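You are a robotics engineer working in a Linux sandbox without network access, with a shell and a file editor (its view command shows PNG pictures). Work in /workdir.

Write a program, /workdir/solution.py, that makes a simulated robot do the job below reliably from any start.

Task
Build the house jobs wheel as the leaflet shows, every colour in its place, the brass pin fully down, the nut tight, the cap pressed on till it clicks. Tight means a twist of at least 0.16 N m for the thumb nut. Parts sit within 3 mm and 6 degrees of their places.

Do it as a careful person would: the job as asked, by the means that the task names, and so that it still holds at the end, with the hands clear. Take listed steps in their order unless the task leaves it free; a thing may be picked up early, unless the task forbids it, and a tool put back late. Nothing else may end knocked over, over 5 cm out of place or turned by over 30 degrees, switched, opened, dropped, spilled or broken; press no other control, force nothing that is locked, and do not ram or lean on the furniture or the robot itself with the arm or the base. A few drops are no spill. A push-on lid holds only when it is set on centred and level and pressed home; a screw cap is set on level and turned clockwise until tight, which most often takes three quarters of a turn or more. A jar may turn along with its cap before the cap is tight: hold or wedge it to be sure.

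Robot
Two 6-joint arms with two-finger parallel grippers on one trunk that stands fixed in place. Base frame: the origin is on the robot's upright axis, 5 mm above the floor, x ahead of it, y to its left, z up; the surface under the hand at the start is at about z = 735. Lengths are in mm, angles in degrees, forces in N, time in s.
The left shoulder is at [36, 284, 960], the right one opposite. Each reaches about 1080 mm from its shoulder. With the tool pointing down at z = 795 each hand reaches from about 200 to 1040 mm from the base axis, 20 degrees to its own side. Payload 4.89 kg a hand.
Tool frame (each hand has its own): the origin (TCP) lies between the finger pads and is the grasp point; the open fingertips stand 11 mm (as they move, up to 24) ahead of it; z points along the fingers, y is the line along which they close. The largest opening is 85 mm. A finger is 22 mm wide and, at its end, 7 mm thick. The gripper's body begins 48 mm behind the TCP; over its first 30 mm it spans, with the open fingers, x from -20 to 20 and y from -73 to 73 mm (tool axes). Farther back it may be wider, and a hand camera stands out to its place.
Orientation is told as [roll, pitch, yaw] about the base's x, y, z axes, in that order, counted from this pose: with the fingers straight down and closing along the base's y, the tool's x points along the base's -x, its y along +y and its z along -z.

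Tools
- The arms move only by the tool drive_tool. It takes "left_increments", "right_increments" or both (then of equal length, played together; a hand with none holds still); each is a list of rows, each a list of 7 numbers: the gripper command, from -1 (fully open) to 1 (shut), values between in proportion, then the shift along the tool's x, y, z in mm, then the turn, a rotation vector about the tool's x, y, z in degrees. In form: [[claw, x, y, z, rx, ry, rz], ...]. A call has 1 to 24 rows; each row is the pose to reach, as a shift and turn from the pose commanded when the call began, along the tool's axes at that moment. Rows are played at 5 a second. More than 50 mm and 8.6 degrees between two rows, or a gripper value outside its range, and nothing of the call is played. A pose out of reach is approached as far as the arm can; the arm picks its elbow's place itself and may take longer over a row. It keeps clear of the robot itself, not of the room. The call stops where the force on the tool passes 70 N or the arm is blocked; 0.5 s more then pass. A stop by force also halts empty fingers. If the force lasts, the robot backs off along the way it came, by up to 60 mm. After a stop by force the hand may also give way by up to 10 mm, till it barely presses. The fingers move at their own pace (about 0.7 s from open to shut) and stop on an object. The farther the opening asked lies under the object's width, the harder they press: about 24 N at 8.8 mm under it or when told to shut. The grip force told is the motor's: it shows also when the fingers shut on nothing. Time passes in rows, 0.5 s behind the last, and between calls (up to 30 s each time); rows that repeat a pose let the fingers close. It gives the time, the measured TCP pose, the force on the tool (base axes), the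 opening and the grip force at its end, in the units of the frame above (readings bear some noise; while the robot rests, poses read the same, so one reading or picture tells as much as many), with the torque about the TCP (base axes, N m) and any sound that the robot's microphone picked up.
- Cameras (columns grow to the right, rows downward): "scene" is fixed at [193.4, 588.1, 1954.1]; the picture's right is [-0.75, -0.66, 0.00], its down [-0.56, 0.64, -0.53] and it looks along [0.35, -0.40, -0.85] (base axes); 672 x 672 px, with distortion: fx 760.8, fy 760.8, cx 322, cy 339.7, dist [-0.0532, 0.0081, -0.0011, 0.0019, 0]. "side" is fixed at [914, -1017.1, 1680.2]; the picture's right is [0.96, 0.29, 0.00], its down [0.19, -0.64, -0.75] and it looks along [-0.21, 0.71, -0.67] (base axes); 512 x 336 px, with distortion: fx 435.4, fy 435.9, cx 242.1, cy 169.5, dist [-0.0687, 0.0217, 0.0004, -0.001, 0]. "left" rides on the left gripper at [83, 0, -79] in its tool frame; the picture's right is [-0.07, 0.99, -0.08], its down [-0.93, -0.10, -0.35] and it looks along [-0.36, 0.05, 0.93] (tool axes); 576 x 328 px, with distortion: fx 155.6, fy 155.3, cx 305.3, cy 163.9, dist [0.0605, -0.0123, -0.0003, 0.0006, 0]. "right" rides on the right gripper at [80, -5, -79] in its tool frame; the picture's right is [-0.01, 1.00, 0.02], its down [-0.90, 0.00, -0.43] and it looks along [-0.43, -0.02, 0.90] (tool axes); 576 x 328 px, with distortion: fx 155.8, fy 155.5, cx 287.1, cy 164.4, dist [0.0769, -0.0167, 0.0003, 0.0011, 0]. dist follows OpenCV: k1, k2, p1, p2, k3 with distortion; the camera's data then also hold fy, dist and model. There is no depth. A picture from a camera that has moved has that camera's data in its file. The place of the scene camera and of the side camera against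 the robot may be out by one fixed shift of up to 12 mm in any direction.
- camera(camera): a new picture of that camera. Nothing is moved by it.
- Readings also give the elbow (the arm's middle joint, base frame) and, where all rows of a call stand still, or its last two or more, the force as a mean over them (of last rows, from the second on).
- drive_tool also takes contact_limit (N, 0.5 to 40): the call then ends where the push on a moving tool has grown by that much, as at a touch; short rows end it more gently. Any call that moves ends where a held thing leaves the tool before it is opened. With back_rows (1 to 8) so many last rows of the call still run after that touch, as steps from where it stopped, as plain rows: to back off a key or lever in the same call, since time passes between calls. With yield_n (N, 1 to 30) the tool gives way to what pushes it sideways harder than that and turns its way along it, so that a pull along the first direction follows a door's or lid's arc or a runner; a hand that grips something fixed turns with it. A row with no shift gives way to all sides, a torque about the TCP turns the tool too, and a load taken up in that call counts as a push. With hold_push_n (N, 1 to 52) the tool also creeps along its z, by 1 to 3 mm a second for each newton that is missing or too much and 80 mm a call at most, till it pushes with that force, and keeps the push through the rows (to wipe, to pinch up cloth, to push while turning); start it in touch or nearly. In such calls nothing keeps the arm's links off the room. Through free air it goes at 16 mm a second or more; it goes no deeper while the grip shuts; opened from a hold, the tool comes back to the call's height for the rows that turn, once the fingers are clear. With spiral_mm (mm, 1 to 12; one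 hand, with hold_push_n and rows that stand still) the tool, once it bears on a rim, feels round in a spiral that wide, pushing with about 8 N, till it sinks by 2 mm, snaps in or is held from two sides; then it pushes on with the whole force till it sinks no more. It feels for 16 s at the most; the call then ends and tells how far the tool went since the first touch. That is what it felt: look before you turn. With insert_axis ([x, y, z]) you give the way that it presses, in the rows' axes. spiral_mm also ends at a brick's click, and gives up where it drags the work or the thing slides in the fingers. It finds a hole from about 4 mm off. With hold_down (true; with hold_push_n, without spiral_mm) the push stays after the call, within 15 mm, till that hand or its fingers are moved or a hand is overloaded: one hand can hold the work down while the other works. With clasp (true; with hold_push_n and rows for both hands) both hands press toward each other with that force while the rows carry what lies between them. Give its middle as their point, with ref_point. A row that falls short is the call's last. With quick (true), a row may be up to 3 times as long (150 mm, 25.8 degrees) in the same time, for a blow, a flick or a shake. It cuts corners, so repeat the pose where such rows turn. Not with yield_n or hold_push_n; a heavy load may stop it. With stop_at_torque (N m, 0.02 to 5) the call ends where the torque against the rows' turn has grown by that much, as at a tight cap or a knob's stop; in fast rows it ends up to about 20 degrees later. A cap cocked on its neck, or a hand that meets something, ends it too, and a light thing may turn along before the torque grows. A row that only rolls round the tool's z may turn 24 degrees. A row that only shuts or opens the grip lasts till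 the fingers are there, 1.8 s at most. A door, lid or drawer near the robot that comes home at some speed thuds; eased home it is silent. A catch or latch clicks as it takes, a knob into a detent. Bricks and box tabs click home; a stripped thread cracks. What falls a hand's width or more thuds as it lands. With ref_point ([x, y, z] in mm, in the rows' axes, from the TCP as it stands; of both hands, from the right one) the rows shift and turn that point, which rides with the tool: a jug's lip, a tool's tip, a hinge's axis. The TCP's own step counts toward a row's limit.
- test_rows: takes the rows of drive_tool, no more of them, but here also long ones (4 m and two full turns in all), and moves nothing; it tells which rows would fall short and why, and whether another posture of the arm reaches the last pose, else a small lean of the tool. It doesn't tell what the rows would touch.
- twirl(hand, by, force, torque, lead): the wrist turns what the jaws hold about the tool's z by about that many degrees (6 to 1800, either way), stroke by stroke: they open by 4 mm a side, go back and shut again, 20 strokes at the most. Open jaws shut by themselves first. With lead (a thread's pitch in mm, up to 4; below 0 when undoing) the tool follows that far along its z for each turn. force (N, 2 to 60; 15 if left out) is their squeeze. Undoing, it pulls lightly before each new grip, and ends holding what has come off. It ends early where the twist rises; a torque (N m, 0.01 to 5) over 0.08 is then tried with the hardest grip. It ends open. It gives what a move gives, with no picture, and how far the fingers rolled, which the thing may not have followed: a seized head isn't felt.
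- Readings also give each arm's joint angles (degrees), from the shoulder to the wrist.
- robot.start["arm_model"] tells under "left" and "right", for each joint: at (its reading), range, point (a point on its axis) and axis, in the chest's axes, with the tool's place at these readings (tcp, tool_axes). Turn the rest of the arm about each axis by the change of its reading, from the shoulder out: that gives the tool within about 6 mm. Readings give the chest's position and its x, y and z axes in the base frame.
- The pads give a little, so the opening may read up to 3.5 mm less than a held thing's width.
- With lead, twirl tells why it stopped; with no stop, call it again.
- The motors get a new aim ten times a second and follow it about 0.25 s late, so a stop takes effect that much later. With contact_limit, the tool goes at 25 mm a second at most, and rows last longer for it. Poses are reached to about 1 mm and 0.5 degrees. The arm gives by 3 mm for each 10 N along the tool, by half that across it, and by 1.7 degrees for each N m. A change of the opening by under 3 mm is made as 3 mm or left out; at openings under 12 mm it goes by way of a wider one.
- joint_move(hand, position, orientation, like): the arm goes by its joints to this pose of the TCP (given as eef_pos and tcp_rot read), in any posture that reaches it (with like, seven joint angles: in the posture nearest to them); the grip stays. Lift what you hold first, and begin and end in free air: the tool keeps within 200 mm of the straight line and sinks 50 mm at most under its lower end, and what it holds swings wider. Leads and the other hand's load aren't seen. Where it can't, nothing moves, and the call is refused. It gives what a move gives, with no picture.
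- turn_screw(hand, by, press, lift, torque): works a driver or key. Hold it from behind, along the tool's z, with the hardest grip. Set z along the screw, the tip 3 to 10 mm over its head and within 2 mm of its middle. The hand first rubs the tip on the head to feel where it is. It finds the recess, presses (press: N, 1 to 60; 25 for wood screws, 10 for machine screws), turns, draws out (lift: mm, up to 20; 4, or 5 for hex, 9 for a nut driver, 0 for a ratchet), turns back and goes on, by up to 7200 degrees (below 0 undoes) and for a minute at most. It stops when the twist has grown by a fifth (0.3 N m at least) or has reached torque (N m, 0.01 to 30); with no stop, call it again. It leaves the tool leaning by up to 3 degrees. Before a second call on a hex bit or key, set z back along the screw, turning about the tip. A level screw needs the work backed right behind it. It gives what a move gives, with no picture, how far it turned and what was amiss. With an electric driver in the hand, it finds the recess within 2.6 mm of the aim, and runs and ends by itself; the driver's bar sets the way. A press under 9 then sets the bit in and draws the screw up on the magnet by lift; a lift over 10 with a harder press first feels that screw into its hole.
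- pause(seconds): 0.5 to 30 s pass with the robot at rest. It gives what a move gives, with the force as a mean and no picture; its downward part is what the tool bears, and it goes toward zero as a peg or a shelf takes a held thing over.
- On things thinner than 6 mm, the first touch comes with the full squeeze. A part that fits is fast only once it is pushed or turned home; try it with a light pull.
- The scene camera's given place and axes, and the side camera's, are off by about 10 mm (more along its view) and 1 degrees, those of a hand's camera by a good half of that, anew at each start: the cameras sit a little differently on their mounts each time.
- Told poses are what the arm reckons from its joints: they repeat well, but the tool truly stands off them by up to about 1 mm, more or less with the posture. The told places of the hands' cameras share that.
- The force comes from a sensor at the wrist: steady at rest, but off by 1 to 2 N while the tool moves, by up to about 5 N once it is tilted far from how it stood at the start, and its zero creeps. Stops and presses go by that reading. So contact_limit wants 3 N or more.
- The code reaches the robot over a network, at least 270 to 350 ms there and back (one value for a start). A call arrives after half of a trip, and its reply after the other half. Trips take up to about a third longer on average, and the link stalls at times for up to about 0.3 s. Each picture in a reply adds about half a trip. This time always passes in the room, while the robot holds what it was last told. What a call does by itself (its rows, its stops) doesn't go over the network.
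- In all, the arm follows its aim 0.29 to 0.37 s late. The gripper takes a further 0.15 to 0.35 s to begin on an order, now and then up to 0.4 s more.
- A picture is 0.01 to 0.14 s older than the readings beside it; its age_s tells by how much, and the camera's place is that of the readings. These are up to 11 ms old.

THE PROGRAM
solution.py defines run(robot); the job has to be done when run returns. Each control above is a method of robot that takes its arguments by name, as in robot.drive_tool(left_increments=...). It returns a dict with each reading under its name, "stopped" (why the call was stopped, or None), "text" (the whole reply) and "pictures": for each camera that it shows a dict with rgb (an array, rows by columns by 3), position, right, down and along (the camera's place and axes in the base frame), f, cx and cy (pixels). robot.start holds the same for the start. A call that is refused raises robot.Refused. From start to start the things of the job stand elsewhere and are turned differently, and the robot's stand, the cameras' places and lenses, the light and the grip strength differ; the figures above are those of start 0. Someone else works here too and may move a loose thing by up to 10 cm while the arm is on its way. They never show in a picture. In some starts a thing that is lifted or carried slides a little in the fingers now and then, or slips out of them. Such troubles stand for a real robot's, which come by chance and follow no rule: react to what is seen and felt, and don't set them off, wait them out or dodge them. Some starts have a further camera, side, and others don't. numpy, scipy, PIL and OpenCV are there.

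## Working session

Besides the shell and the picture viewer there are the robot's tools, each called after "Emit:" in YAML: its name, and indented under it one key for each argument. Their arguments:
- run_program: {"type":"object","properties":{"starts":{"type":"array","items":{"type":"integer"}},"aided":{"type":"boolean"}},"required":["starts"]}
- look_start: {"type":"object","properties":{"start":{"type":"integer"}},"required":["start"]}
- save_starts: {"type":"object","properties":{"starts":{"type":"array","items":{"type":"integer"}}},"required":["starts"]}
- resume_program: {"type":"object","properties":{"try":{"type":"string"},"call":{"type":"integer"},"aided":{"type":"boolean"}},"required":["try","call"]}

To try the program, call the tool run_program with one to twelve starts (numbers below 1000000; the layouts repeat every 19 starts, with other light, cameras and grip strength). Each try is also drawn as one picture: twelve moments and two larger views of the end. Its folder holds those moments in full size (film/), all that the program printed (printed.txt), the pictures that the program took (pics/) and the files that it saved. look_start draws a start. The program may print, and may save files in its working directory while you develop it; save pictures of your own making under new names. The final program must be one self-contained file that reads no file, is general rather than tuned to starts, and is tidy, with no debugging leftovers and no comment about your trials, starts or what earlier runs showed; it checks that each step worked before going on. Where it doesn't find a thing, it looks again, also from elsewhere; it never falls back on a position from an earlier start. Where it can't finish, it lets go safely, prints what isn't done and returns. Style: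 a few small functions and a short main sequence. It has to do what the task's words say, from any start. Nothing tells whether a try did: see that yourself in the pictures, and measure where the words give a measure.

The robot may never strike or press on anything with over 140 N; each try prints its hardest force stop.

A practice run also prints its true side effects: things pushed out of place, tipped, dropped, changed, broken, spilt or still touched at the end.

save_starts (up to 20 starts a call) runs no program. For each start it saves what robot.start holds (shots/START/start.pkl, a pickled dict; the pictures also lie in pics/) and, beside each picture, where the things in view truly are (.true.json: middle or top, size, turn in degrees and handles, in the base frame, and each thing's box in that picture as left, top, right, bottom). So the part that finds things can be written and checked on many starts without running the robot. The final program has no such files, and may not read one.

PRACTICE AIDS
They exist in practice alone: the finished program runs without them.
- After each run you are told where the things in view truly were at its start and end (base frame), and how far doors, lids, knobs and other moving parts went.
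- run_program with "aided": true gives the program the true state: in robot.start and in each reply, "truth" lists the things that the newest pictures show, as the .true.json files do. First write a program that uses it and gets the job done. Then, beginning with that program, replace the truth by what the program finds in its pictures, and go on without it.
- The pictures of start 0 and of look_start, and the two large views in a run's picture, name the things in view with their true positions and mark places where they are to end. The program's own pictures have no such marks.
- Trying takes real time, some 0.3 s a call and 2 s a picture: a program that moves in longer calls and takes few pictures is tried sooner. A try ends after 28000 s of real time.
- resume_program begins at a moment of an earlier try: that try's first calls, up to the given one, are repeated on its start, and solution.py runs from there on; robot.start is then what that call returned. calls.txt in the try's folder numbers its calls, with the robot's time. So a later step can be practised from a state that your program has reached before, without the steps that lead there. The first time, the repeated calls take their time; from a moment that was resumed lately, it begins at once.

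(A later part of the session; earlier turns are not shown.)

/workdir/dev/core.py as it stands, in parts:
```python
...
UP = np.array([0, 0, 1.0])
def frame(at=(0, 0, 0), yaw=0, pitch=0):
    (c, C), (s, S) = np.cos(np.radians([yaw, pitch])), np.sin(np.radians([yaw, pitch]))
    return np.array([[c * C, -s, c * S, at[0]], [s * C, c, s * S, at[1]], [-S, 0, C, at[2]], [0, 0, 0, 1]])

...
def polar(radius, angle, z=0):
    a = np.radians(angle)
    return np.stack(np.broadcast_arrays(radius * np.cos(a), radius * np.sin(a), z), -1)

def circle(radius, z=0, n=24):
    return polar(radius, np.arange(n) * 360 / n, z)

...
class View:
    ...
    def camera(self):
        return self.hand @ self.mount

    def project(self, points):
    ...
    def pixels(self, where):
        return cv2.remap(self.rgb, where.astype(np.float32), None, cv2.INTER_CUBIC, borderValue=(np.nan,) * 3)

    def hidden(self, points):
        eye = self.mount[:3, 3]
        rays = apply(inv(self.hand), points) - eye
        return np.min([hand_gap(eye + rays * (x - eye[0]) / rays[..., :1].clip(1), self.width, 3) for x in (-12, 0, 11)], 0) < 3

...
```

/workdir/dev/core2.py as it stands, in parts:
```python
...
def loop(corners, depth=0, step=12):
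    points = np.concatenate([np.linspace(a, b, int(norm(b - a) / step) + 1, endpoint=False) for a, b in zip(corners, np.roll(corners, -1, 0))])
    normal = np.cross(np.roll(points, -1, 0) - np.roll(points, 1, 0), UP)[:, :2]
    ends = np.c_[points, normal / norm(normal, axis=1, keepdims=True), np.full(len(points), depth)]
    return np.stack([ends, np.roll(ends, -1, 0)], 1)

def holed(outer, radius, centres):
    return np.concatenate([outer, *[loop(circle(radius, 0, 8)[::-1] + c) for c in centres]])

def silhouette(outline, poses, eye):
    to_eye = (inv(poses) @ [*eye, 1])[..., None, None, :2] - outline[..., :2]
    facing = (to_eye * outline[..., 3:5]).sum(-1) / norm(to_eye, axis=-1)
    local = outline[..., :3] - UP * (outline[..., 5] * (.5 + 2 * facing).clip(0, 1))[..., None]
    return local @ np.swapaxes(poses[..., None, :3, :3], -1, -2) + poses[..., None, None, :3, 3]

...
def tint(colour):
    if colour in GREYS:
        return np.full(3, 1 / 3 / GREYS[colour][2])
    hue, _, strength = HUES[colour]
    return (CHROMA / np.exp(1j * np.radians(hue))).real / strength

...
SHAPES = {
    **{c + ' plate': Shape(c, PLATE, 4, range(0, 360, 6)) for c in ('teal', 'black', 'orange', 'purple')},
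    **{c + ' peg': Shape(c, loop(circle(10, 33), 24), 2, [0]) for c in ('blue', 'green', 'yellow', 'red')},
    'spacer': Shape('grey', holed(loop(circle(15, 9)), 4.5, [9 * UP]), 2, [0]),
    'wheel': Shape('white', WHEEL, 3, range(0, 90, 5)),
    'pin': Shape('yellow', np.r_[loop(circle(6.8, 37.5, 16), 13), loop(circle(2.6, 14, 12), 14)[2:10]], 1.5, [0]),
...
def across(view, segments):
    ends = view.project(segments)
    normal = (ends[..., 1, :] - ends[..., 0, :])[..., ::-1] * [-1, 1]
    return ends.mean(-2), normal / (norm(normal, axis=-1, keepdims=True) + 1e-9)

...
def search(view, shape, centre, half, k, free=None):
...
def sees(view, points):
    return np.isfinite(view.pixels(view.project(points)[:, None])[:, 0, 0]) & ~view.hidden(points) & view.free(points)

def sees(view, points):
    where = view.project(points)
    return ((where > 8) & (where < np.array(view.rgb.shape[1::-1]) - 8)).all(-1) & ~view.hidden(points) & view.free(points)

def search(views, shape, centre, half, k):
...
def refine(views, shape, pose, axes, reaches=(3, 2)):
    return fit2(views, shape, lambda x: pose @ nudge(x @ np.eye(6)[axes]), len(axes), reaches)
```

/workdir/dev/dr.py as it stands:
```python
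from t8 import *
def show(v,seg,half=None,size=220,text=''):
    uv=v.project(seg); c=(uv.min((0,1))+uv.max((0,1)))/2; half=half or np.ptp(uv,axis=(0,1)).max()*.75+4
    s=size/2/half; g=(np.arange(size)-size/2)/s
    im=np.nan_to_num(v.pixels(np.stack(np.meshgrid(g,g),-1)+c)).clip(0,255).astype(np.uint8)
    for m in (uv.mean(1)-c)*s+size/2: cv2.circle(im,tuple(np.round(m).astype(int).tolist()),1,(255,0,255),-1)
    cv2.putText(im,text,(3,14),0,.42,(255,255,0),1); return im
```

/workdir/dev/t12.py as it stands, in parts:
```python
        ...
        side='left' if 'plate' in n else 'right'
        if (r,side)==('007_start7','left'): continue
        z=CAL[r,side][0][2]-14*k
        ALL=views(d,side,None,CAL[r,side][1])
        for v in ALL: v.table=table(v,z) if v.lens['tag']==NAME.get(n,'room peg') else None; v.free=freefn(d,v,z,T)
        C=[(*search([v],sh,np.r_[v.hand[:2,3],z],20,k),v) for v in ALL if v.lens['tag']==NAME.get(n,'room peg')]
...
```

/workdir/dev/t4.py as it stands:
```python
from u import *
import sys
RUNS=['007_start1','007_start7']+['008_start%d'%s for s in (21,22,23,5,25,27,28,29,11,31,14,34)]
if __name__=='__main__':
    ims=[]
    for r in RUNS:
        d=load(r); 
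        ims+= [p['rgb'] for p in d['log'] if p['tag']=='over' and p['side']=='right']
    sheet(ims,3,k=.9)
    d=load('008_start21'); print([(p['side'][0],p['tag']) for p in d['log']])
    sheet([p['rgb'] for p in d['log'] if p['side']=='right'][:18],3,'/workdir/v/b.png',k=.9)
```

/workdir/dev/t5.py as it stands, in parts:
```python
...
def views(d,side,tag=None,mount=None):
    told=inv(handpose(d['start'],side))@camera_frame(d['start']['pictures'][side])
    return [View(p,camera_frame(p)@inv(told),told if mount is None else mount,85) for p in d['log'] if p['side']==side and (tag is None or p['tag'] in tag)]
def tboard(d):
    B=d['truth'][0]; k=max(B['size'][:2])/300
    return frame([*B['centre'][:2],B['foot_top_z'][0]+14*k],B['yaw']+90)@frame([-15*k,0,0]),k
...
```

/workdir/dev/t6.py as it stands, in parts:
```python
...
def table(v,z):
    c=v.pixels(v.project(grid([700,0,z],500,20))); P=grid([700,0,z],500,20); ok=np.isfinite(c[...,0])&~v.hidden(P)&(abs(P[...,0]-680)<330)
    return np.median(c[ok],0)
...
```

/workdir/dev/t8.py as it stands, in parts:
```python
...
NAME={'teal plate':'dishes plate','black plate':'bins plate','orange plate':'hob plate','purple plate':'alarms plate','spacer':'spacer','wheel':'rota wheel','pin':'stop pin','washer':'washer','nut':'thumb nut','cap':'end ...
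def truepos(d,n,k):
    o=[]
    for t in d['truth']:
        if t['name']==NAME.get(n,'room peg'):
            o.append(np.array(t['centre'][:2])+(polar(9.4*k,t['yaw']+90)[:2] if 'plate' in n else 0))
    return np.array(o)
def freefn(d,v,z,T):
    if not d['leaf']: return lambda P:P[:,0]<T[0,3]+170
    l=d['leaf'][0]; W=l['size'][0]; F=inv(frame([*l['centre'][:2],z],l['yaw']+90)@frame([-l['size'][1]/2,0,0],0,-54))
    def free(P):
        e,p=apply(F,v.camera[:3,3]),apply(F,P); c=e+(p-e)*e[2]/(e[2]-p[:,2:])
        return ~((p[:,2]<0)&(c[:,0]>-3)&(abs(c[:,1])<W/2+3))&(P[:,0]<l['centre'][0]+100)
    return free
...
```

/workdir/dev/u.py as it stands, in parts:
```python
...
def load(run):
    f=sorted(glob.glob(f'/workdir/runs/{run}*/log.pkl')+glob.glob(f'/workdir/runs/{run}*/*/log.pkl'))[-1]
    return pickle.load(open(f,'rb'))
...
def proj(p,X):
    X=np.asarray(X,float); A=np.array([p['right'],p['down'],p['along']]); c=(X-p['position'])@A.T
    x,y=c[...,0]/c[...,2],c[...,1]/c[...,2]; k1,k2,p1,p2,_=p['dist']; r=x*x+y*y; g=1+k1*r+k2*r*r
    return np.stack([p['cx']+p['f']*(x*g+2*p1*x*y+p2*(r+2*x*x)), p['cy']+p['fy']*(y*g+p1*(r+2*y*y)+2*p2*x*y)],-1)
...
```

View /workdir/v/a.png

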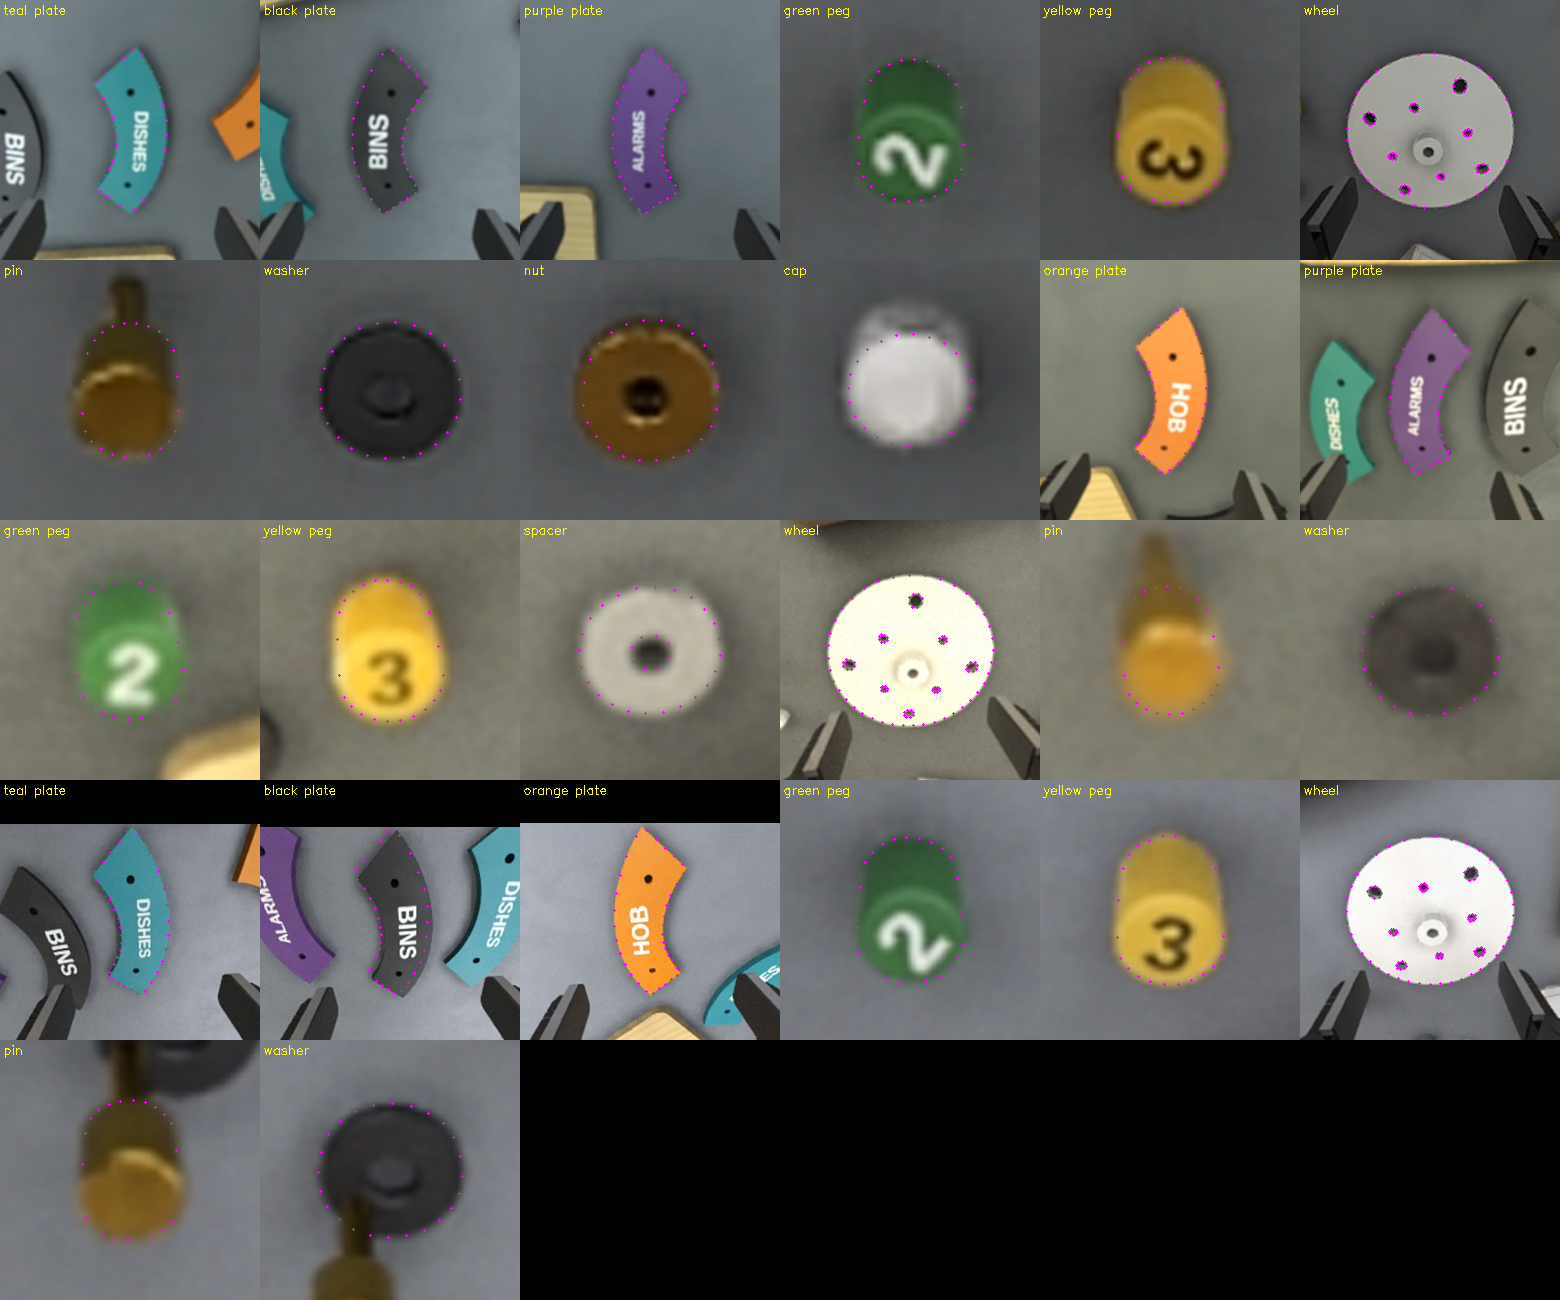

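```bash
cd /workdir/dev && cat > t13.py <<'E'
from dr import *
import core2
MODE=sys.argv[1]
def edges(self, segments, tint, reach):
    middle,normal=across(self,segments)
    steps = np.arange(-reach - 1.5, reach + 1.6, .5)
    c=self.pixels(middle[:, None] + steps[:, None] * normal[:, None]).clip(0)
    l={'lin':c/self.table,'log':np.log((c+8)/(self.table+8)),'log40':np.log((c/self.table+.3))*1.3}[MODE]
    line=(l*tint[:,None]).sum(-1)
    fall = np.nan_to_num(-ndimage.gaussian_filter1d(line, 1.2, order=1, mode='nearest'))
    best = fall[:, 3:-3].argmax(1) + 3
    a, b, c = (fall[np.arange(len(best)), best + i] for i in (-1, 0, 1))
    seen = np.isfinite(line[:, len(steps) // 2]) & ~self.hidden(segments.mean(1))
    found = seen & (b > np.maximum(a, c)) & (np.minimum(a, c) > .03)
    offset = steps[best] + .25 * (a - c) / np.minimum(a - 2 * b + c, -1e-6)
    return found, (middle + offset[:, None] * normal)[found], normal[found], seen.sum()
def plate(R,r,a,top,dep,h,hr,ha): A=np.linspace(-a,a,13); return holed(loop(np.r_[polar(R,A,top),polar(np.linspace(R,r,6)[1:-1],a,top),polar(r,-A,top),polar(np.linspace(r,R,6)[1:-1],-a,top)]-[102.3,0,0],dep,99),h,polar(hr,np.array([-ha,ha]),top)-[102.3,0,0])
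M={'plate':(plate,[125,80,41,9,9,3.5,102,27],16),
 'peg':(lambda r,t,d:loop(circle(r,t),d),[10,33,24],0),
 'pin':(lambda r,t,d:loop(circle(r,t),d),[6.8,37.5,13],0),
 'nut':(lambda r,t,d,h,t2:holed(loop(circle(r,t),d),h,[t2*UP]),[14,13.5,8,4.5,13],8)}
R={}; ims=[]
for r in RUNS:
    d=load(r); T,k=tboard(d)
    for n,sh in SHAPES.items():
        side='left' if 'plate' in n else 'right'
        if (r,side)==('007_start7','left') or n.split()[-1] not in M: continue
        z=CAL[r,side][0][2]-14*k
        ALL=views(d,side,None,CAL[r,side][1])
        for v in ALL: v.table=table(v,z) if v.lens['tag']==NAME.get(n,'room peg') else None; v.free=freefn(d,v,z,T)
        C=[(*search([v],sh,np.r_[v.hand[:2,3],z],12,k),v) for v in ALL if v.lens['tag']==NAME.get(n,'room peg')]
        if not C: continue
        s,P,v=max(C,key=lambda c:c[0])
        if s<.55: continue
        ax=[0,1,5] if len(sh.turns)>1 else [0,1]
        P,q,m=refine([v],sh,P,ax)
        c=P[:3,3]; W=[w for w in ALL if sees(w,c+circle(15)).all() and norm(w.camera[:2,3]-c[:2])<1.1*(w.camera[2,3]-z) and norm(w.camera[:3,3]-c)<380]
        if len(W)<3: continue
        for w in W: w.table=table(w,z)
        f,p0,nh=M[n.split()[-1]]; y=np.r_[0,0,0,p0]; t=np.tile(tint(sh.colour),(len(f(*p0)),1))
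        if nh: t[-nh:]=tint('white')
        S=lambda y,w:silhouette(f(*y[3:]),P@frame([*y[:2],0],y[2]*(len(ax)-2)),w.camera[:3,3])
        def go(y,W,m):
          for reach in(3,2,2):
            E=[edges(w,S(y,w),t,reach) for w in W]; I=np.eye(len(y))[:m]
            o=least_squares(lambda e:np.concatenate([((w.project(S(y+e@I,w).mean(1)[a])-b)*c).sum(1) for w,(a,b,c,_) in zip(W,E)]+[.02*e]),np.zeros(len(I)),loss='cauchy',f_scale=.5,max_nfev=10); y=y+o.x@I
          return y,o
        y1,o1=go(y,[v],3); y,o=go(y,W,99)
        e=min((P@frame([*y1[:2],0]))[:2,3]-truepos(d,n,k),key=norm)
        R.setdefault(n if 'black' in n else n.split()[-1],[]).append(np.r_[y[3:],np.median(abs(o.fun)),np.sum(abs(o1.fun[:-3])<.9)/len(t),v.hand[:2,:2].T@P[:2,:2]@(y1-y)[:2],v.hand[:2,:2].T@e])
for n,a in R.items(): print(MODE,n,len(a),np.median(a,0),'\n        ',np.std(a,0))
E
export OMP_NUM_THREADS=1; (python t13.py lin > o0.txt 2>&1 &) ; python t13.py log; python t13.py log40; cat o0.txt
```

```text
log plate 28 [125.93  78.79  41.11   9.34   5.92   2.87 102.29  26.97   0.21   0.7    0.15   0.39  -0.12   0.02] 
         [0.64 0.6  0.28 0.67 0.78 0.3  0.51 0.13 0.05 0.12 0.42 0.79 0.45 0.84]
log peg 49 [ 9.66 33.74 21.4   0.26  0.67  0.69  0.04  1.13  0.09] 
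         [0.22 0.85 1.07 0.1  0.12 0.97 0.27 1.09 0.6 ]
log pin 11 [ 5.72 38.53 12.94  0.31  0.5  -0.23 -0.02 -0.41  0.05] 
         [0.4  1.24 1.77 0.09 0.1  0.93 0.67 1.47 0.69]
log nut 8 [13.5  13.33  6.06  4.26 13.4   0.29  0.73  0.03 -0.08  0.08  0.1 ] 
         [0.3  0.88 1.88 0.22 0.38 0.04 0.12 0.46 0.15 0.56 0.58]
log black plate 6 [125.2   79.1   41.01   9.62   7.23   2.56 101.95  27.07   0.19   0.84   0.11   0.19  -0.33   0.49] 
         [0.62 0.61 0.22 0.43 0.34 0.24 0.71 0.24 0.04 0.24 1.4  2.05 1.32 1.77]
log40 plate 28 [125.74  78.84  41.1    9.44   6.22   3.08 102.19  26.98   0.2    0.75   0.22   0.24  -0.05   0.04] 
         [0.65 0.54 0.26 0.64 0.74 0.27 0.53 0.13 0.05 0.13 0.36 0.72 0.4  0.88]
log40 peg 49 [ 9.74 33.72 21.42  0.25  0.71  0.78  0.01  1.06  0.08] 
         [0.18 0.79 0.6  0.09 0.13 0.82 0.27 0.92 0.61]
log40 pin 11 [ 5.86 38.68 13.03  0.29  0.58 -0.19  0.02 -0.29  0.12] 
         [0.31 1.18 1.51 0.07 0.13 0.97 0.43 1.53 0.61]
log40 nut 8 [13.52 13.54  6.54  4.36 13.43  0.27  0.78  0.06 -0.08 -0.06  0.11] 
         [0.19 0.69 1.23 0.19 0.39 0.05 0.11 0.36 0.14 0.54 0.53]
log40 black plate 6 [125.21  79.11  41.01   9.6    7.41   2.86 102.01  27.06   0.19   0.84   0.11   0.18  -0.33   0.5 ] 
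         [0.53 0.55 0.22 0.41 0.34 0.24 0.61 0.23 0.04 0.23 1.28 1.81 1.28 1.69]
lin plate 28 [125.28  79.14  41.01   9.75   6.51   3.42 102.11  26.98   0.17   0.93   0.28   0.05   0.04  -0.06] 
         [0.44 0.41 0.16 0.62 2.27 0.19 0.43 0.11 0.06 0.09 0.22 0.47 0.39 1.13]
lin peg 49 [ 9.82 33.62 21.44  0.2   0.79  0.56 -0.01  0.76  0.04] 
         [0.1  0.74 0.45 0.05 0.13 0.64 0.18 0.72 0.56]
lin pin 11 [ 6.31 38.5  13.04  0.23  0.83  0.04  0.01  0.28  0.17] 
         [0.18 1.17 0.37 0.07 0.11 1.02 0.33 1.48 0.44]
lin nut 8 [13.59 13.97  5.32  4.55 13.51  0.24  0.75  0.12 -0.09  0.18  0.11] 
         [0.21 0.39 3.04 0.17 0.45 0.06 0.03 0.38 0.23 0.57 0.54]
lin black plate 6 [125.32  79.07  41.07   9.7    7.69   3.36 102.04  27.01   0.18   0.86   0.19   0.21  -0.29   0.49] 
         [0.56 0.55 0.53 0.46 0.19 0.16 0.58 0.35 0.04 0.24 0.88 2.28 1.52 2.  ]
```

```bash
cd /workdir/dev && cat > sol.py <<'E'
"""Builds the house jobs wheel that the leaflet shows.

Lengths are in mm and angles in degrees. A pose is a 4 x 4 matrix; a thing's pose also holds its scale, so that
drawing sizes apply within it. A hand's z points from the TCP to the wrist, and its camera sits on its -x side.
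"""
from collections import namedtuple
from itertools import permutations, product

import cv2
import numpy as np
from numpy.linalg import inv, norm
from scipy.ndimage import gaussian_filter1d
from scipy.optimize import least_squares
from scipy.spatial.transform import Rotation

UP = np.array([0, 0, 1.0])
X, Y, Z, ROLL, PITCH, YAW, SCALE = range(7)
QUARTERS = np.arange(4) * 90
TRAVEL = 150  # height of the TCP over the table between two places


class Trouble(Exception):
    """A step could not be done."""


# ---------------------------------------------------------------- geometry

def frame(at=(0, 0, 0), yaw=0, pitch=0):
    (cy, cp), (sy, sp) = np.cos(np.radians([yaw, pitch])), np.sin(np.radians([yaw, pitch]))
    return np.array([[cy * cp, -sy, cy * sp, at[0]], [sy * cp, cy, sy * sp, at[1]], [-sp, 0, cp, at[2]], [0, 0, 0, 1]])


def nudge(amounts, axes=range(6)):
    """The change of pose by these amounts along these axes; SCALE counts in percent."""
    change = np.zeros(7)
    change[list(axes)] = amounts
    pose = frame(change[:3])
    pose[:3, :3] = cv2.Rodrigues(np.radians(change[3:6]))[0] * (1 + change[SCALE] / 100)
    return pose


def difference(start, end):
    """The shift and rotation vector that lead from one pose to another, in the first one's axes."""
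    change = inv(start) @ end
    return np.r_[change[:3, 3], Rotation.from_matrix(change[:3, :3]).as_rotvec(degrees=True)]


def raised(pose, height):
    return frame(height * UP) @ pose


def apply(pose, points):
    return np.asarray(points) @ pose[:3, :3].T + pose[:3, 3]


def heading(pose):
    return np.degrees(np.arctan2(pose[1, 0], pose[0, 0]))


def unit(vectors):
    return vectors / (norm(vectors, axis=-1, keepdims=True) + 1e-9)


def polar(radius, angle, z=0):
    return np.stack(np.broadcast_arrays(radius * np.cos(np.radians(angle)), radius * np.sin(np.radians(angle)), z), -1)


def circle(radius, z=0, corners=24):
    return polar(radius, np.arange(corners) * 360 / corners, z)


def oblong(near, far, half_width, z=0):
    return np.array([[near, -half_width, z], [far, -half_width, z], [far, half_width, z], [near, half_width, z]])


def grid(centre, half, step):
    ticks = np.arange(-half, half + step / 2, step)
    return np.stack(np.meshgrid(ticks, ticks, [0]), -1)[:, :, 0] + centre


def tip(opening):
    """How far the fingertips stand ahead of the TCP."""
    return np.sqrt(57 ** 2 - (opening / 2 - 6) ** 2) - 32.9


def hand_gaps(points, opening):
    """Distances of points in the hand's frame from its pads, fingers, links, camera and wrist."""
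    half, end = opening / 2, -tip(opening)
    low = [[-11, half, end], [-14, half, end + 28], [-20, -99, end + 42], [-105, -99, 62], [-55, -99, 125]]
    high = [[11, half + 8, 40], [14, half + 22, 60], [20, half + 32, 80], [55, 45, 125], [55, 55, 300]]
    points = np.concatenate([points[..., :1], abs(points[..., 1:2]), points[..., 2:]], -1)[..., None, :]
    beyond = np.maximum(low - points, points - high)
    return norm(beyond.clip(0), axis=-1) + beyond.max(-1).clip(None, 0)


# ---------------------------------------------------------------- the kit

# Colours are log ratios to the grey table. Hues: angle, tolerance, strength. Greys: least, most, usual lightness.
HUES = {'teal': (-176, 20, .7), 'blue': (-145, 20, .7), 'purple': (-78, 35, .4), 'red': (3, 22, 1),
        'orange': (36, 16, 1.1), 'yellow': (50, 22, 1.1), 'green': (120, 35, .45), 'wood': (45, 28, .36)}
GREYS = {'white': (.2, 9, .45), 'grey': (-.1, .6, .2), 'black': (-9, -.15, -.35)}
CHROMA = np.exp(2j * np.pi / 3 * np.arange(3))


def tint(colour):
    """The channel weights that make this colour stand out."""
    if colour in GREYS:
        return np.full(3, 1 / 3 / GREYS[colour][2])
    hue, _, strength = HUES[colour]
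    return (CHROMA / np.exp(1j * np.radians(hue))).real / strength


def looks(colour, shades):
    chroma, light = shades @ CHROMA, shades.mean(-1)
    if colour in GREYS:
        return (abs(chroma) < .22) & (light > GREYS[colour][0]) & (light < GREYS[colour][1])
    hue, tolerance, strength = HUES[colour]
    return (abs(np.angle(chroma / np.exp(1j * np.radians(hue)), deg=True)) < tolerance) & (abs(chroma) > .4 * strength)


def loop(corners, wall=0, hole=False):
    """Segments round a top face, which lies to their left. An end holds x, y, z, normal, wall height and hole."""
    sides = zip(corners, np.roll(corners, -1, 0))
    points = np.concatenate([np.linspace(a, b, int(norm(b - a) / 10) + 1, endpoint=False) for a, b in sides])
    normals = unit(np.cross(np.roll(points, -1, 0) - np.roll(points, 1, 0), UP)[:, :2])
    ends = np.c_[points, normals, np.tile([wall, hole], (len(points), 1))]
    return np.stack([ends, np.roll(ends, -1, 0)], 1)


def holes(radius, centres):
    return np.concatenate([loop(circle(radius, 0, 8)[::-1] + centre, hole=True) for centre in centres])


def turns(step, span=360):
    return [frame(yaw=yaw) for yaw in range(0, span, step)]


# A way in which a thing rests: its outline, the step and the variants to seek it with, the height of the fingertips
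# and the yaws of the hand to take it with, and the thing's own upright frame.
Shape = namedtuple('Shape', 'colour outline step variants low yaws upright',
                   defaults=(2, [frame()], 1.5, range(0, 360, 15), frame()))
# A part: its shapes, its width in the grip, its height, how deep it goes on, and the turns that it may end in.
Part = namedtuple('Part', 'shapes width height depth turns', defaults=(turns(15),))


def lying(colour, radius, stem_radius, stem, length, held_at):
    side = np.array([[0, -stem_radius], [stem, -stem_radius], [stem, -radius], [length, -radius]]) - [held_at, 0]
    corners = np.c_[np.r_[side, side[::-1] * [1, -1]], np.full(8, radius)]
    corners = np.linspace(corners, np.roll(corners, -1, 0), 3, endpoint=False, axis=1).reshape(-1, 3)
    return Shape(colour, loop(corners), 2, turns(12), yaws=(0, 180), upright=frame([-held_at, 0, radius], 0, 90))


ARC, MID = np.linspace(-41, 41, 19), np.array([102.2, 0, 0])
PLATE = np.r_[loop(np.r_[polar(125.2, ARC, 9.3), polar(79.2, -ARC, 9.3)] - MID, 7),
              holes(3.4, polar(MID[0], np.array([-27, 27]), 9.3) - MID)]
WHEEL = np.r_[loop(circle(73.2, 8.2, 48)), holes(5.6, polar(56, QUARTERS, 8.2)), holes(3.6, polar(36, QUARTERS + 45, 8.2))]
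PLATES, PEGS = ('teal', 'black', 'orange', 'purple'), ('blue', 'green', 'yellow', 'red')
PARTS = {
    **{f'{colour} plate': Part([Shape(colour, PLATE, 4, turns(6), yaws=(90, 270))], 45.6, 9, 7, [frame()])
       for colour in PLATES},
    'spacer': Part([Shape('grey', np.r_[loop(circle(15, 8.8)), holes(4.9, [8.8 * UP])])], 30, 9, 60.6),
    'wheel': Part([Shape('white', WHEEL, 3, turns(5, 90), 10)], 26, 22, 51.6, turns(90)),
    'pin': Part([Shape('yellow', loop(circle(6.4, 38.2, 16), 13), 1.5, low=26.5), lying('yellow', 6.4, 2.6, 25, 38, 28)],
                13.4, 38, 25),
    'washer': Part([Shape('black', loop(circle(13.1, 4.6), 4), low=1)], 26, 5, 29.6),
    'nut': Part([Shape('yellow', np.r_[loop(circle(13.6, 13.8), 6), holes(4.5, [13.5 * UP])], low=4)], 27, 14, 16.6),
    'cap': Part([Shape('white', loop(circle(7.8, 12, 16)), 1.5, low=2)], 15, 15, 9),
    **{f'{colour} peg': Part([Shape(colour, loop(circle(9.8, 33.8), 21), low=14), lying(colour, 9.8, 4.5, 9, 34, 23)],
                             20, 34, 8) for colour in PEGS},
}
# The board's frame lies on its top at the post, with x toward the banner.
RIM = loop(oblong(-135, 165, 135))
BOARD = Shape('wood', np.r_[RIM[(abs(RIM.mean(1)[:, :2] - [15, 0]) < [138, 123]).any(1)],
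                            loop(oblong(132.6, 158.2, 119.5, 1)[::-1])], 8, turns(4))
# The leaflet's frame lies on the table at the middle of its front edge, from which the page rises.
SLOPE, PAGE = frame(pitch=-54), loop(oblong(0, 344, 220))
PAGE[..., :3] = apply(SLOPE, PAGE[..., :3])
LEAFLET = Shape('white', PAGE[PAGE[:, :, Z].max(1) < 85], 5,
                [nudge(change, [YAW, SCALE]) for change in product(range(-24, 25, 3), range(-18, 12, 3))])


# ---------------------------------------------------------------- seeing

def camera_pose(picture):
    pose = frame(picture['position'])
    pose[:3, :3] = Rotation.from_matrix(np.transpose([picture[k] for k in ('right', 'down', 'along')])).as_matrix()
    return pose


def silhouette(outline, poses, eye):
    """The outline's segments at these poses; where a wall faces the eye, they run along its foot."""
    to_eye = unit((inv(poses) @ [*eye, 1])[..., None, None, :2] - outline[..., :2])
    drop = outline[..., 5] * (.5 + 2 * (to_eye * outline[..., 3:5]).sum(-1)).clip(0, 1)
    points = outline[..., :3] - drop[..., None] * UP
    return points @ np.swapaxes(poses[..., None, :3, :3], -1, -2) + poses[..., None, None, :3, 3]


class View:
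    """A picture from a hand's camera."""

    def __init__(self, picture, hand, mount, opening, table, leaflet):
        self.lens, self.hand, self.mount, self.opening, self.leaflet = picture, hand, mount, opening, leaflet
        self.rgb = picture['rgb'].astype(np.float32)
        spots = grid([0, 0, 0], 330, 11).reshape(-1, 3) * [1, 2, 1] + [680, 0, table]
        colours = self.pixels(self.project(spots[None]))[0][self.sees(spots)].clip(0) + 8
        plain = colours[abs(np.log(colours) @ CHROMA) < .22]
        self.grey = np.median(plain if len(plain) > 9 else self.rgb.reshape(-1, 3) + 8, 0)

    @property
    def eye(self):
        return (self.hand @ self.mount)[:3, 3]

    def project(self, points):
        lens, (k1, k2, p1, p2) = self.lens, self.lens['dist'][:4]
        local = apply(inv(self.hand @ self.mount), points)
        flat = local[..., :2] / local[..., 2:].clip(1)
        r2 = (flat ** 2).sum(-1, keepdims=True).clip(0, (.6 * self.rgb.shape[1] / lens['f']) ** 2)
        gain = 1 + k1 * r2 + k2 * r2 ** 2 + 2 * (flat @ [[p2], [p1]]).clip(-.1, .1)
        return (flat * gain + r2 * [p2, p1]) * [lens['f'], lens['fy']] + [lens['cx'], lens['cy']]

    def pixels(self, where):
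        return cv2.remap(self.rgb, where.astype(np.float32), None, cv2.INTER_CUBIC, borderValue=(np.nan,) * 3)

    def shades(self, where):
        return np.log((self.pixels(where).clip(0) + 8) / self.grey)

    def sees(self, points, margin=2):
        """Which of the points lie in the picture, neither behind the fingers nor behind the leaflet."""
        where, eye = self.project(points), self.mount[:3, 3]
        seen = ((where > 4) & (where < np.array(self.rgb.shape[1::-1]) - 5)).all(-1)
        rays = apply(inv(self.hand), points) - eye
        for x in (-12, 0, 11):
            share = ((x - eye[X]) / rays[..., :1].clip(1)).clip(0, 1)
            seen &= hand_gaps(eye + share * rays, self.opening)[..., :3].min(-1) > margin
        if self.leaflet is not None:
            eye, ends = (apply(inv(self.leaflet @ SLOPE), p) for p in (self.eye, points))
            through = eye + (ends - eye) * eye[Z] / (eye[Z] - ends[..., Z:])
            seen &= (ends[..., Z] > 0) | (through[..., X] < -3) | (abs(through[..., Y]) > 223)
        return seen

    def across(self, segments):
        """The segments' middles and outward normals in the picture."""
        ends = self.project(segments)
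        return ends.mean(-2), unit((ends[..., 1, :] - ends[..., 0, :])[..., ::-1] * [-1, 1])

    def contrast(self, shape, poses):
        """How well the shape stands out at each pose, from 0 to 1."""
        middles, normals = self.across(silhouette(shape.outline, poses, self.eye))
        normals *= (.6 + .8 * shape.step * self.lens['f'] / norm(poses[:, :3, 3] - self.eye, axis=1))[:, None, None]
        inside, outside = self.shades(middles - normals), self.shades(middles + normals)
        steps = np.nan_to_num(np.tanh(2 * (inside - outside) @ tint(shape.colour)))
        return (steps.clip(0) * looks(shape.colour, inside)).mean(1)

    def edges(self, shape, pose, reach):
        """Seeks each segment's edge within reach pixels: the segments found, their spots and normals, the count seen."""
        segments = silhouette(shape.outline, pose, self.eye)
        (middles, normals), seen = self.across(segments), self.sees(segments.mean(1), 1)
        steps = np.arange(-reach - 1.5, reach + 1.6, .5)
        tints = np.where(shape.outline[:, :1, 6:], tint('white'), (2, 1.4, -.6) if shape is BOARD else tint(shape.colour))
        lines = (self.pixels(middles[:, None] + steps[:, None] * normals[:, None]) / self.grey * tints).sum(-1)
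        falls = np.nan_to_num(-gaussian_filter1d(lines, 1.2, order=1, mode='nearest'))
        best = falls[:, 3:-3].argmax(1) + 3
        before, peak, after = (falls[np.arange(len(best)), best + i] for i in (-1, 0, 1))
        found = seen & (peak > np.maximum(before, after)) & (np.minimum(before, after) > .02)
        offsets = steps[best] + .25 * (before - after) / np.minimum(before - 2 * peak + after, -1e-6)
        return shape.outline[found], (middles + offsets[:, None] * normals)[found], normals[found], seen.sum()


def search(views, shape, places, scale=1, allowed=True):
    """Where on a grid of places the views show the shape best: a score and a pose."""
    tops = places + UP * scale * shape.outline[0, 0, Z]
    alike = np.zeros(places.shape[:2], np.float32)
    for view in views:
        spots = looks(shape.colour, view.shades(view.project(tops)))
        alike[spots] = np.maximum(alike[spots], view.sees(tops[spots]))
    poses = []
    for variant in shape.variants:
        variant = variant @ np.diag([scale, scale, scale, 1])
        cells = np.int32(np.round((shape.outline[:, 0, :2] / shape.step - shape.outline[:, 0, 3:5]) @ variant[:2, :2].T))
        kernel = np.zeros((2 * abs(cells).max() + 1,) * 2)
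        np.add.at(kernel, tuple(cells.T[::-1] + len(kernel) // 2), 1 / len(cells))
        cover = cv2.filter2D(alike, -1, kernel, borderType=cv2.BORDER_CONSTANT) * allowed
        poses += [(cover[cover > .4], variant + np.pad(places[cover > .4][..., None], ((0, 0), (0, 1), (3, 0))))]
    scores, poses = map(np.concatenate, zip(*poses))
    if not len(poses):
        return 0, None
    for keep, stride in ((20000, len(shape.outline) // 10), (1000, 1)):
        poses = poses[np.argsort(-scores)[:keep]]
        sums, counts = np.zeros(len(poses)), np.full(len(poses), .3)
        for view in views:
            seen = view.sees(poses[:, :3, 3] + UP * scale * shape.outline[0, 0, Z])
            if seen.any():
                sums[seen] += view.contrast(shape._replace(outline=shape.outline[::stride]), poses[seen])
                counts[seen] += 1
        scores = sums / counts
    return scores.max(), poses[scores.argmax()]


def fit(views, shape, place, unknowns, reaches):
    """Lays the shape at place(x) on the views' edges: the pose, and for each view the share of edges that agree."""
    def misses(x):
        pose = place(x)
        return [((view.project(silhouette(outline, pose, view.eye).mean(1)) - spots) * normals).sum(1)
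                for view, (outline, spots, normals, _) in zip(views, edges)]

    x = np.zeros(unknowns)
    for reach in reaches:
        edges = [view.edges(shape, place(x), reach) for view in views]
        x = x + least_squares(lambda step: np.concatenate([*misses(x + step), .02 * step]), 0 * x,
                              loss='cauchy', f_scale=reach / 4, max_nfev=15).x
    return place(x), np.array([np.sum(abs(miss) < 1.2) / max(edge[3], 8) for miss, edge in zip(misses(x), edges)])


def refine(views, shape, pose, axes=(), reaches=(3, 2)):
    """Fits the shape's place on its level, its yaw if it has one, and any further axes."""
    axes = [X, Y, *axes] + [YAW] * (len(shape.variants) > 1)
    return fit(views, shape, lambda x: pose @ nudge(x, axes), len(axes), (1.5 * shape.step, *reaches))


def calibrate(views, board):
    """Fits the board's pose and the camera's mount to the views together."""
    def place(x):
        for view in views:
            view.mount = told @ nudge(x[5:])
        return board @ nudge(x[:5], [X, Y, Z, YAW, SCALE])

    for shape, reaches in ((BOARD._replace(), (25, 15, 8)), (BOARD, (4, 2))):
        told = views[0].mount
        board, shares = fit(views, shape, place, 11, reaches)
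    return board, views[0].mount, shares.min()


def read_drawing(view, panel):
    """The colours of the plates and of the pegs in the leaflet's view from above, anticlockwise from the banner."""
    spots = grid([0, 0, 0], 50, .5)
    shades = np.nan_to_num(view.shades(view.project(apply(panel, spots))))
    paper = np.percentile(shades[abs(spots[..., Y]) > 38], 60, axis=0)
    ink = cv2.morphologyEx(np.uint8((shades - paper)[..., 2] < -.25), cv2.MORPH_OPEN, np.ones((7, 7)))
    blots = cv2.findContours(ink, cv2.RETR_EXTERNAL, cv2.CHAIN_APPROX_NONE)[0]
    if not blots:
        return None
    blot = cv2.moments(max(blots, key=cv2.contourArea))
    scale = np.sqrt(blot['m00'] / 300 / 270) / 2
    if not .18 < scale < .28:
        return None
    post = spots[0, 0] + np.array([blot['m10'], blot['m01'], 0]) / blot['m00'] / 2 - [15 * scale, 0, 0]
    orders = []
    for colours, radius, size in ((PLATES, 102, 12), (PEGS, 59, 4)):
        patches = post + scale * (polar(radius, QUARTERS)[:, None] + circle(size))
        chroma = (view.shades(view.project(apply(panel, patches))) - paper).mean(1) @ CHROMA
        misfit = {c: abs(np.angle(chroma / np.exp(1j * np.radians(HUES[c][0])))) if c in HUES else 3 * abs(chroma)
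                  for c in colours}
        worst, order = min((norm([misfit[c][i] for i, c in enumerate(order)]), order) for order in permutations(colours))
        log('drawing', round(scale, 3), post, abs(chroma), worst, order)
        orders.append(order if worst < 1.3 else None)
    return orders if all(orders) else None


def clutter(view, shape, pose):
    """Points of the things that stand round a part."""
    own = np.zeros(view.rgb.shape[:2], np.uint8)
    rim = shape.outline[shape.outline[:, 0, 6] == 0, 0]
    for share in (0, .5, 1):
        cv2.fillPoly(own, [np.int32(view.project(apply(pose, np.c_[rim[:, :2] + 5 * rim[:, 3:5], share * rim[:, Z]])) + .5)], 1)
    layers = [grid(pose[:3, 3] - 8 * UP, 120, 3).reshape(-1, 3)]
    while len(layers) < 4 and len(layers[-1]):
        points = layers[-1] + 10 * UP
        where = view.project(points[None])
        shades, mine = view.shades(where)[0], cv2.remap(own, np.float32(where), None, cv2.INTER_NEAREST)[0]
        thing = (abs(shades @ CHROMA) > .2) | (abs(shades.mean(-1) + .12) > .3)
        layers.append(points[thing & (mine == 0) & view.sees(points, 6)])
    return np.concatenate(layers[1:])


def log(*words):
    pass
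E
cat > t14.py <<'E'
import sol,time,pickle,sys
from sol import *
from u import load,sheet
from t4 import RUNS
np.set_printoptions(precision=2,suppress=True,linewidth=170)
sol.log=print
def handpose(r,side):
    T=frame(r[side+'_eef_pos']); T[:3,:3]=Rotation.from_euler('xyz',r[side+'_tcp_rot'],degrees=True).as_matrix(); return T
def views(d,side,tag=None,mount=None,z=737,leaf=None):
    told=inv(handpose(d['start'],side))@camera_pose(d['start']['pictures'][side])
    return [View(p,camera_pose(p)@inv(told),told if mount is None else mount,85,z,leaf) for p in d['log'] if p['side']==side and (tag is None or p['tag'] in tag)]
if __name__=='__main__':
  for r in RUNS:
    d=load(r); t=time.time()
    s,B0=search(views(d,'right',['over']),BOARD,grid([680,0,751],320,8)); t1=time.time()
    B,mount,q=calibrate(views(d,'right',['cal']),B0); k=norm(B[:3,0]); z=B[2,3]-14*k; t2=time.time()
    V=views(d,'right',['cal','over'],mount,z)
    s2,L0=search(V,LEAFLET,grid([B[0,3]+250,B[1,3],z],320,5)); t3=time.time()
    L,ql=refine(V,LEAFLET,L0,[SCALE]); kl=norm(L[:3,0])
    print(r,'%.2f'%s,difference(B0,B)[[0,1,5]],'q %.2f | leaf %.2f'%(q,s2),ql,'t',np.diff([t,t1,t2,t3]))
    if d['leaf']:
        l=d['leaf'][0]; print('   ',apply(L,[101,0,0])[:2]-l['centre'][:2],round(heading(L)-l['yaw']-90,1),round(440*kl-l['size'][0],1))
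        for v in views(d,'right',['leaf'],mount,z)[1:2]: read_drawing(v,L@SLOPE@frame([55,-145,0]))
E
OMP_NUM_THREADS=1 python t14.py
```

```text
007_start1 0.65 [-4.77 -8.05  1.3 ] q 0.96 | leaf 0.65 [1.   0.88 0.61 0.66 0.6  0.46 0.  ] t [0.42 0.35 1.35]
    [-14.65 -43.6 ] -0.1 -77.3
drawing 0.22 [ 2.69 19.39  0.  ] [0.23 0.14 0.49 0.16] 2.4717555634563833 ('purple', 'teal', 'orange', 'black')
drawing 0.22 [ 2.69 19.39  0.  ] [0.25 0.04 0.08 0.08] 1.185920777106613 ('red', 'green', 'yellow', 'blue')
007_start7 0.38 [16.56 14.73 -0.22] q 0.40 | leaf 0.77 [0.94 0.89 0.94 0.94 0.91 0.74 1.  ] t [0.41 0.55 1.26]
    [ 7.52 -3.64] -0.2 12.9
drawing 0.212 [ 7.07 21.65  0.  ] [0.62 0.38 1.06 0.06] 0.23685857729410575 ('teal', 'purple', 'orange', 'black')
drawing 0.212 [ 7.07 21.65  0.  ] [0.2  0.41 0.58 0.21] 0.21738118505043563 ('blue', 'red', 'yellow', 'green')
008_start21 0.55 [0.15 1.87 0.53] q 0.97 | leaf 0.68 [1.   0.94 1.   0.79 0.87 0.71 0.95] t [0.37 0.36 1.29]
    [ 6.63 -2.  ] 0.1 9.1
drawing 0.247 [-9.58 16.8   0.  ] [0.6  0.36 0.91 0.06] 0.3039526907881692 ('teal', 'purple', 'orange', 'black')
drawing 0.247 [-9.58 16.8   0.  ] [0.27 0.72 0.78 0.23] 0.0750963127519621 ('blue', 'red', 'yellow', 'green')
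008_start22 0.52 [ 3.63 -2.43 -0.39] q 0.98 | leaf 0.71 [0.95 0.92 0.95 0.64 0.8  0.74 0.91] t [0.38 0.38 1.43]
    [5.24 0.4 ] 0.4 10.8
drawing 0.249 [-9.3  16.55  0.  ] [0.34 0.57 0.87 0.07] 0.32432485454482285 ('purple', 'teal', 'orange', 'black')
drawing 0.249 [-9.3  16.55  0.  ] [0.2  0.65 0.77 0.21] 0.11069240778394375 ('blue', 'red', 'yellow', 'green')
008_start23 0.50 [ 9.71 -1.89 -1.81] q 0.99 | leaf 0.75 [0.89 0.77 0.94 0.65 0.65 0.74 0.38] t [0.37 0.39 1.35]
    [-13.85 -45.54] 0.0 -74.9
drawing 0.189 [13.74 19.25  0.  ] [0.35 0.08 0.15 0.3 ] 2.077186891526833 ('purple', 'teal', 'black', 'orange')
drawing 0.189 [13.74 19.25  0.  ] [0.26 0.04 0.22 0.05] 1.566395336023681 ('red', 'green', 'yellow', 'blue')
008_start5 0.40 [ 7.44 -1.61  1.36] q 0.42 | leaf 0.60 [0.78 0.88 0.97 0.77 0.61 0.45 0.9 ] t [0.38 0.5  1.46]
    [18.62 -8.86] 0.7 21.4
drawing 0.195 [-10.1   18.14   0.  ] [0.22 0.04 0.06 0.27] 1.8801996141296384 ('purple', 'teal', 'black', 'orange')
drawing 0.195 [-10.1   18.14   0.  ] [0.4  0.05 0.41 0.07] 1.6792631816566475 ('red', 'yellow', 'green', 'blue')
008_start25 0.57 [ 1.42  7.27 -0.74] q 1.00 | leaf 0.50 [1.   0.72 0.95 0.6  0.49 0.36 0.12] t [0.38 0.32 1.45]
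    [4.58 0.25] -0.2 8.6
drawing 0.249 [-8.86 16.7   0.  ] [0.33 0.53 0.83 0.04] 0.27097677419007926 ('purple', 'teal', 'orange', 'black')
drawing 0.249 [-8.86 16.7   0.  ] [0.2  0.64 0.76 0.19] 0.10253155821708632 ('blue', 'red', 'yellow', 'green')
008_start27 0.46 [ 8.38 13.94 -0.18] q 0.98 | leaf 0.70 [1.   0.83 0.87 0.79 0.88 0.76 0.75] t [0.4 0.4 1.3]
    [-17.41 -42.85] -0.3 -77.6
drawing 0.208 [ 3.54 20.41  0.  ] [0.17 0.27 0.41 0.15] 2.840139546910399 ('purple', 'teal', 'orange', 'black')
drawing 0.208 [ 3.54 20.41  0.  ] [0.17 0.05 0.16 0.04] 1.577687272926541 ('red', 'green', 'yellow', 'blue')
008_start28 0.49 [ 8.46 -5.46 -0.88] q 0.98 | leaf 0.50 [0.83 0.57 0.67 0.54 0.54 0.48 0.12] t [0.38 0.36 1.29]
    [-19.   -44.69] 0.6 -83.2
drawing 0.205 [ 4.85 19.84  0.  ] [0.15 0.18 0.12 0.19] 2.3116066888893196 ('teal', 'orange', 'black', 'purple')
drawing 0.205 [ 4.85 19.84  0.  ] [0.05 0.05 0.18 0.07] 1.935590716076913 ('green', 'yellow', 'red', 'blue')
008_start29 0.38 [9.63 6.53 2.29] q 0.96 | leaf 0.77 [0.96 0.89 0.85 0.86 0.87 0.6  0.6 ] t [0.36 0.4  1.44]
    [-10.   -44.84] 0.5 -75.1
drawing 0.212 [ 2.45 22.59  0.  ] [0.17 0.16 0.31 0.1 ] 2.9119359034571 ('purple', 'teal', 'orange', 'black')
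drawing 0.212 [ 2.45 22.59  0.  ] [0.16 0.06 0.1  0.02] 1.788260704234998 ('red', 'green', 'yellow', 'blue')
008_start11 0.39 [-16.88  12.28  -0.33] q 0.98 | leaf 0.46 [0.89 0.62 0.84 0.67 0.74 0.41 0.27] t [0.38 0.41 1.5 ]
    [-16.97 -40.09] -0.1 -77.2
drawing 0.214 [ 3.25 18.    0.  ] [0.16 0.12 0.37 0.15] 2.541291919119894 ('purple', 'teal', 'orange', 'black')
drawing 0.214 [ 3.25 18.    0.  ] [0.17 0.03 0.06 0.05] 1.0948435020622116 ('red', 'green', 'yellow', 'blue')
008_start31 0.42 [15.44  4.66 -0.63] q 0.99 | leaf 0.70 [1.   0.85 0.88 0.7  0.88 0.48 0.59] t [0.37 0.41 1.36]
    [-18.92 -42.63] 0.8 -81.4
drawing 0.219 [ 1.76 19.1   0.  ] [0.29 0.12 0.3  0.15] 2.001896535994937 ('teal', 'black', 'purple', 'orange')
drawing 0.219 [ 1.76 19.1   0.  ] [0.23 0.04 0.07 0.07] 1.0827556492955792 ('red', 'green', 'yellow', 'blue')
008_start14 0.37 [-3.33 -2.57  1.58] q 0.44 | leaf 0.64 [0.64 0.82 0.52 0.76 0.65 0.33 0.8 ] t [0.39 0.48 1.31]
    [ -8.78 -43.31] -0.4 -72.5
drawing 0.195 [11.33 18.76  0.  ] [0.17 0.11 0.12 0.25] 1.721849920495712 ('purple', 'teal', 'black', 'orange')
drawing 0.195 [11.33 18.76  0.  ] [0.19 0.04 0.03 0.08] 1.4392315675673868 ('red', 'yellow', 'green', 'blue')
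008_start34 0.51 [ 2.11  6.49 -1.51] q 0.99 | leaf 0.71 [0.69 0.95 0.78 0.93 0.6  0.13 0.  ] t [0.38 0.38 1.06]
    [10.58 -1.67] -1.2 13.9
drawing 0.248 [-9.72 17.22  0.  ] [0.39 0.54 1.   0.05] 0.304860074214374 ('purple', 'teal', 'orange', 'black')
drawing 0.248 [-9.72 17.22  0.  ] [0.08 0.33 0.58 0.14] 0.22125690747477358 ('blue', 'red', 'yellow', 'green')
```

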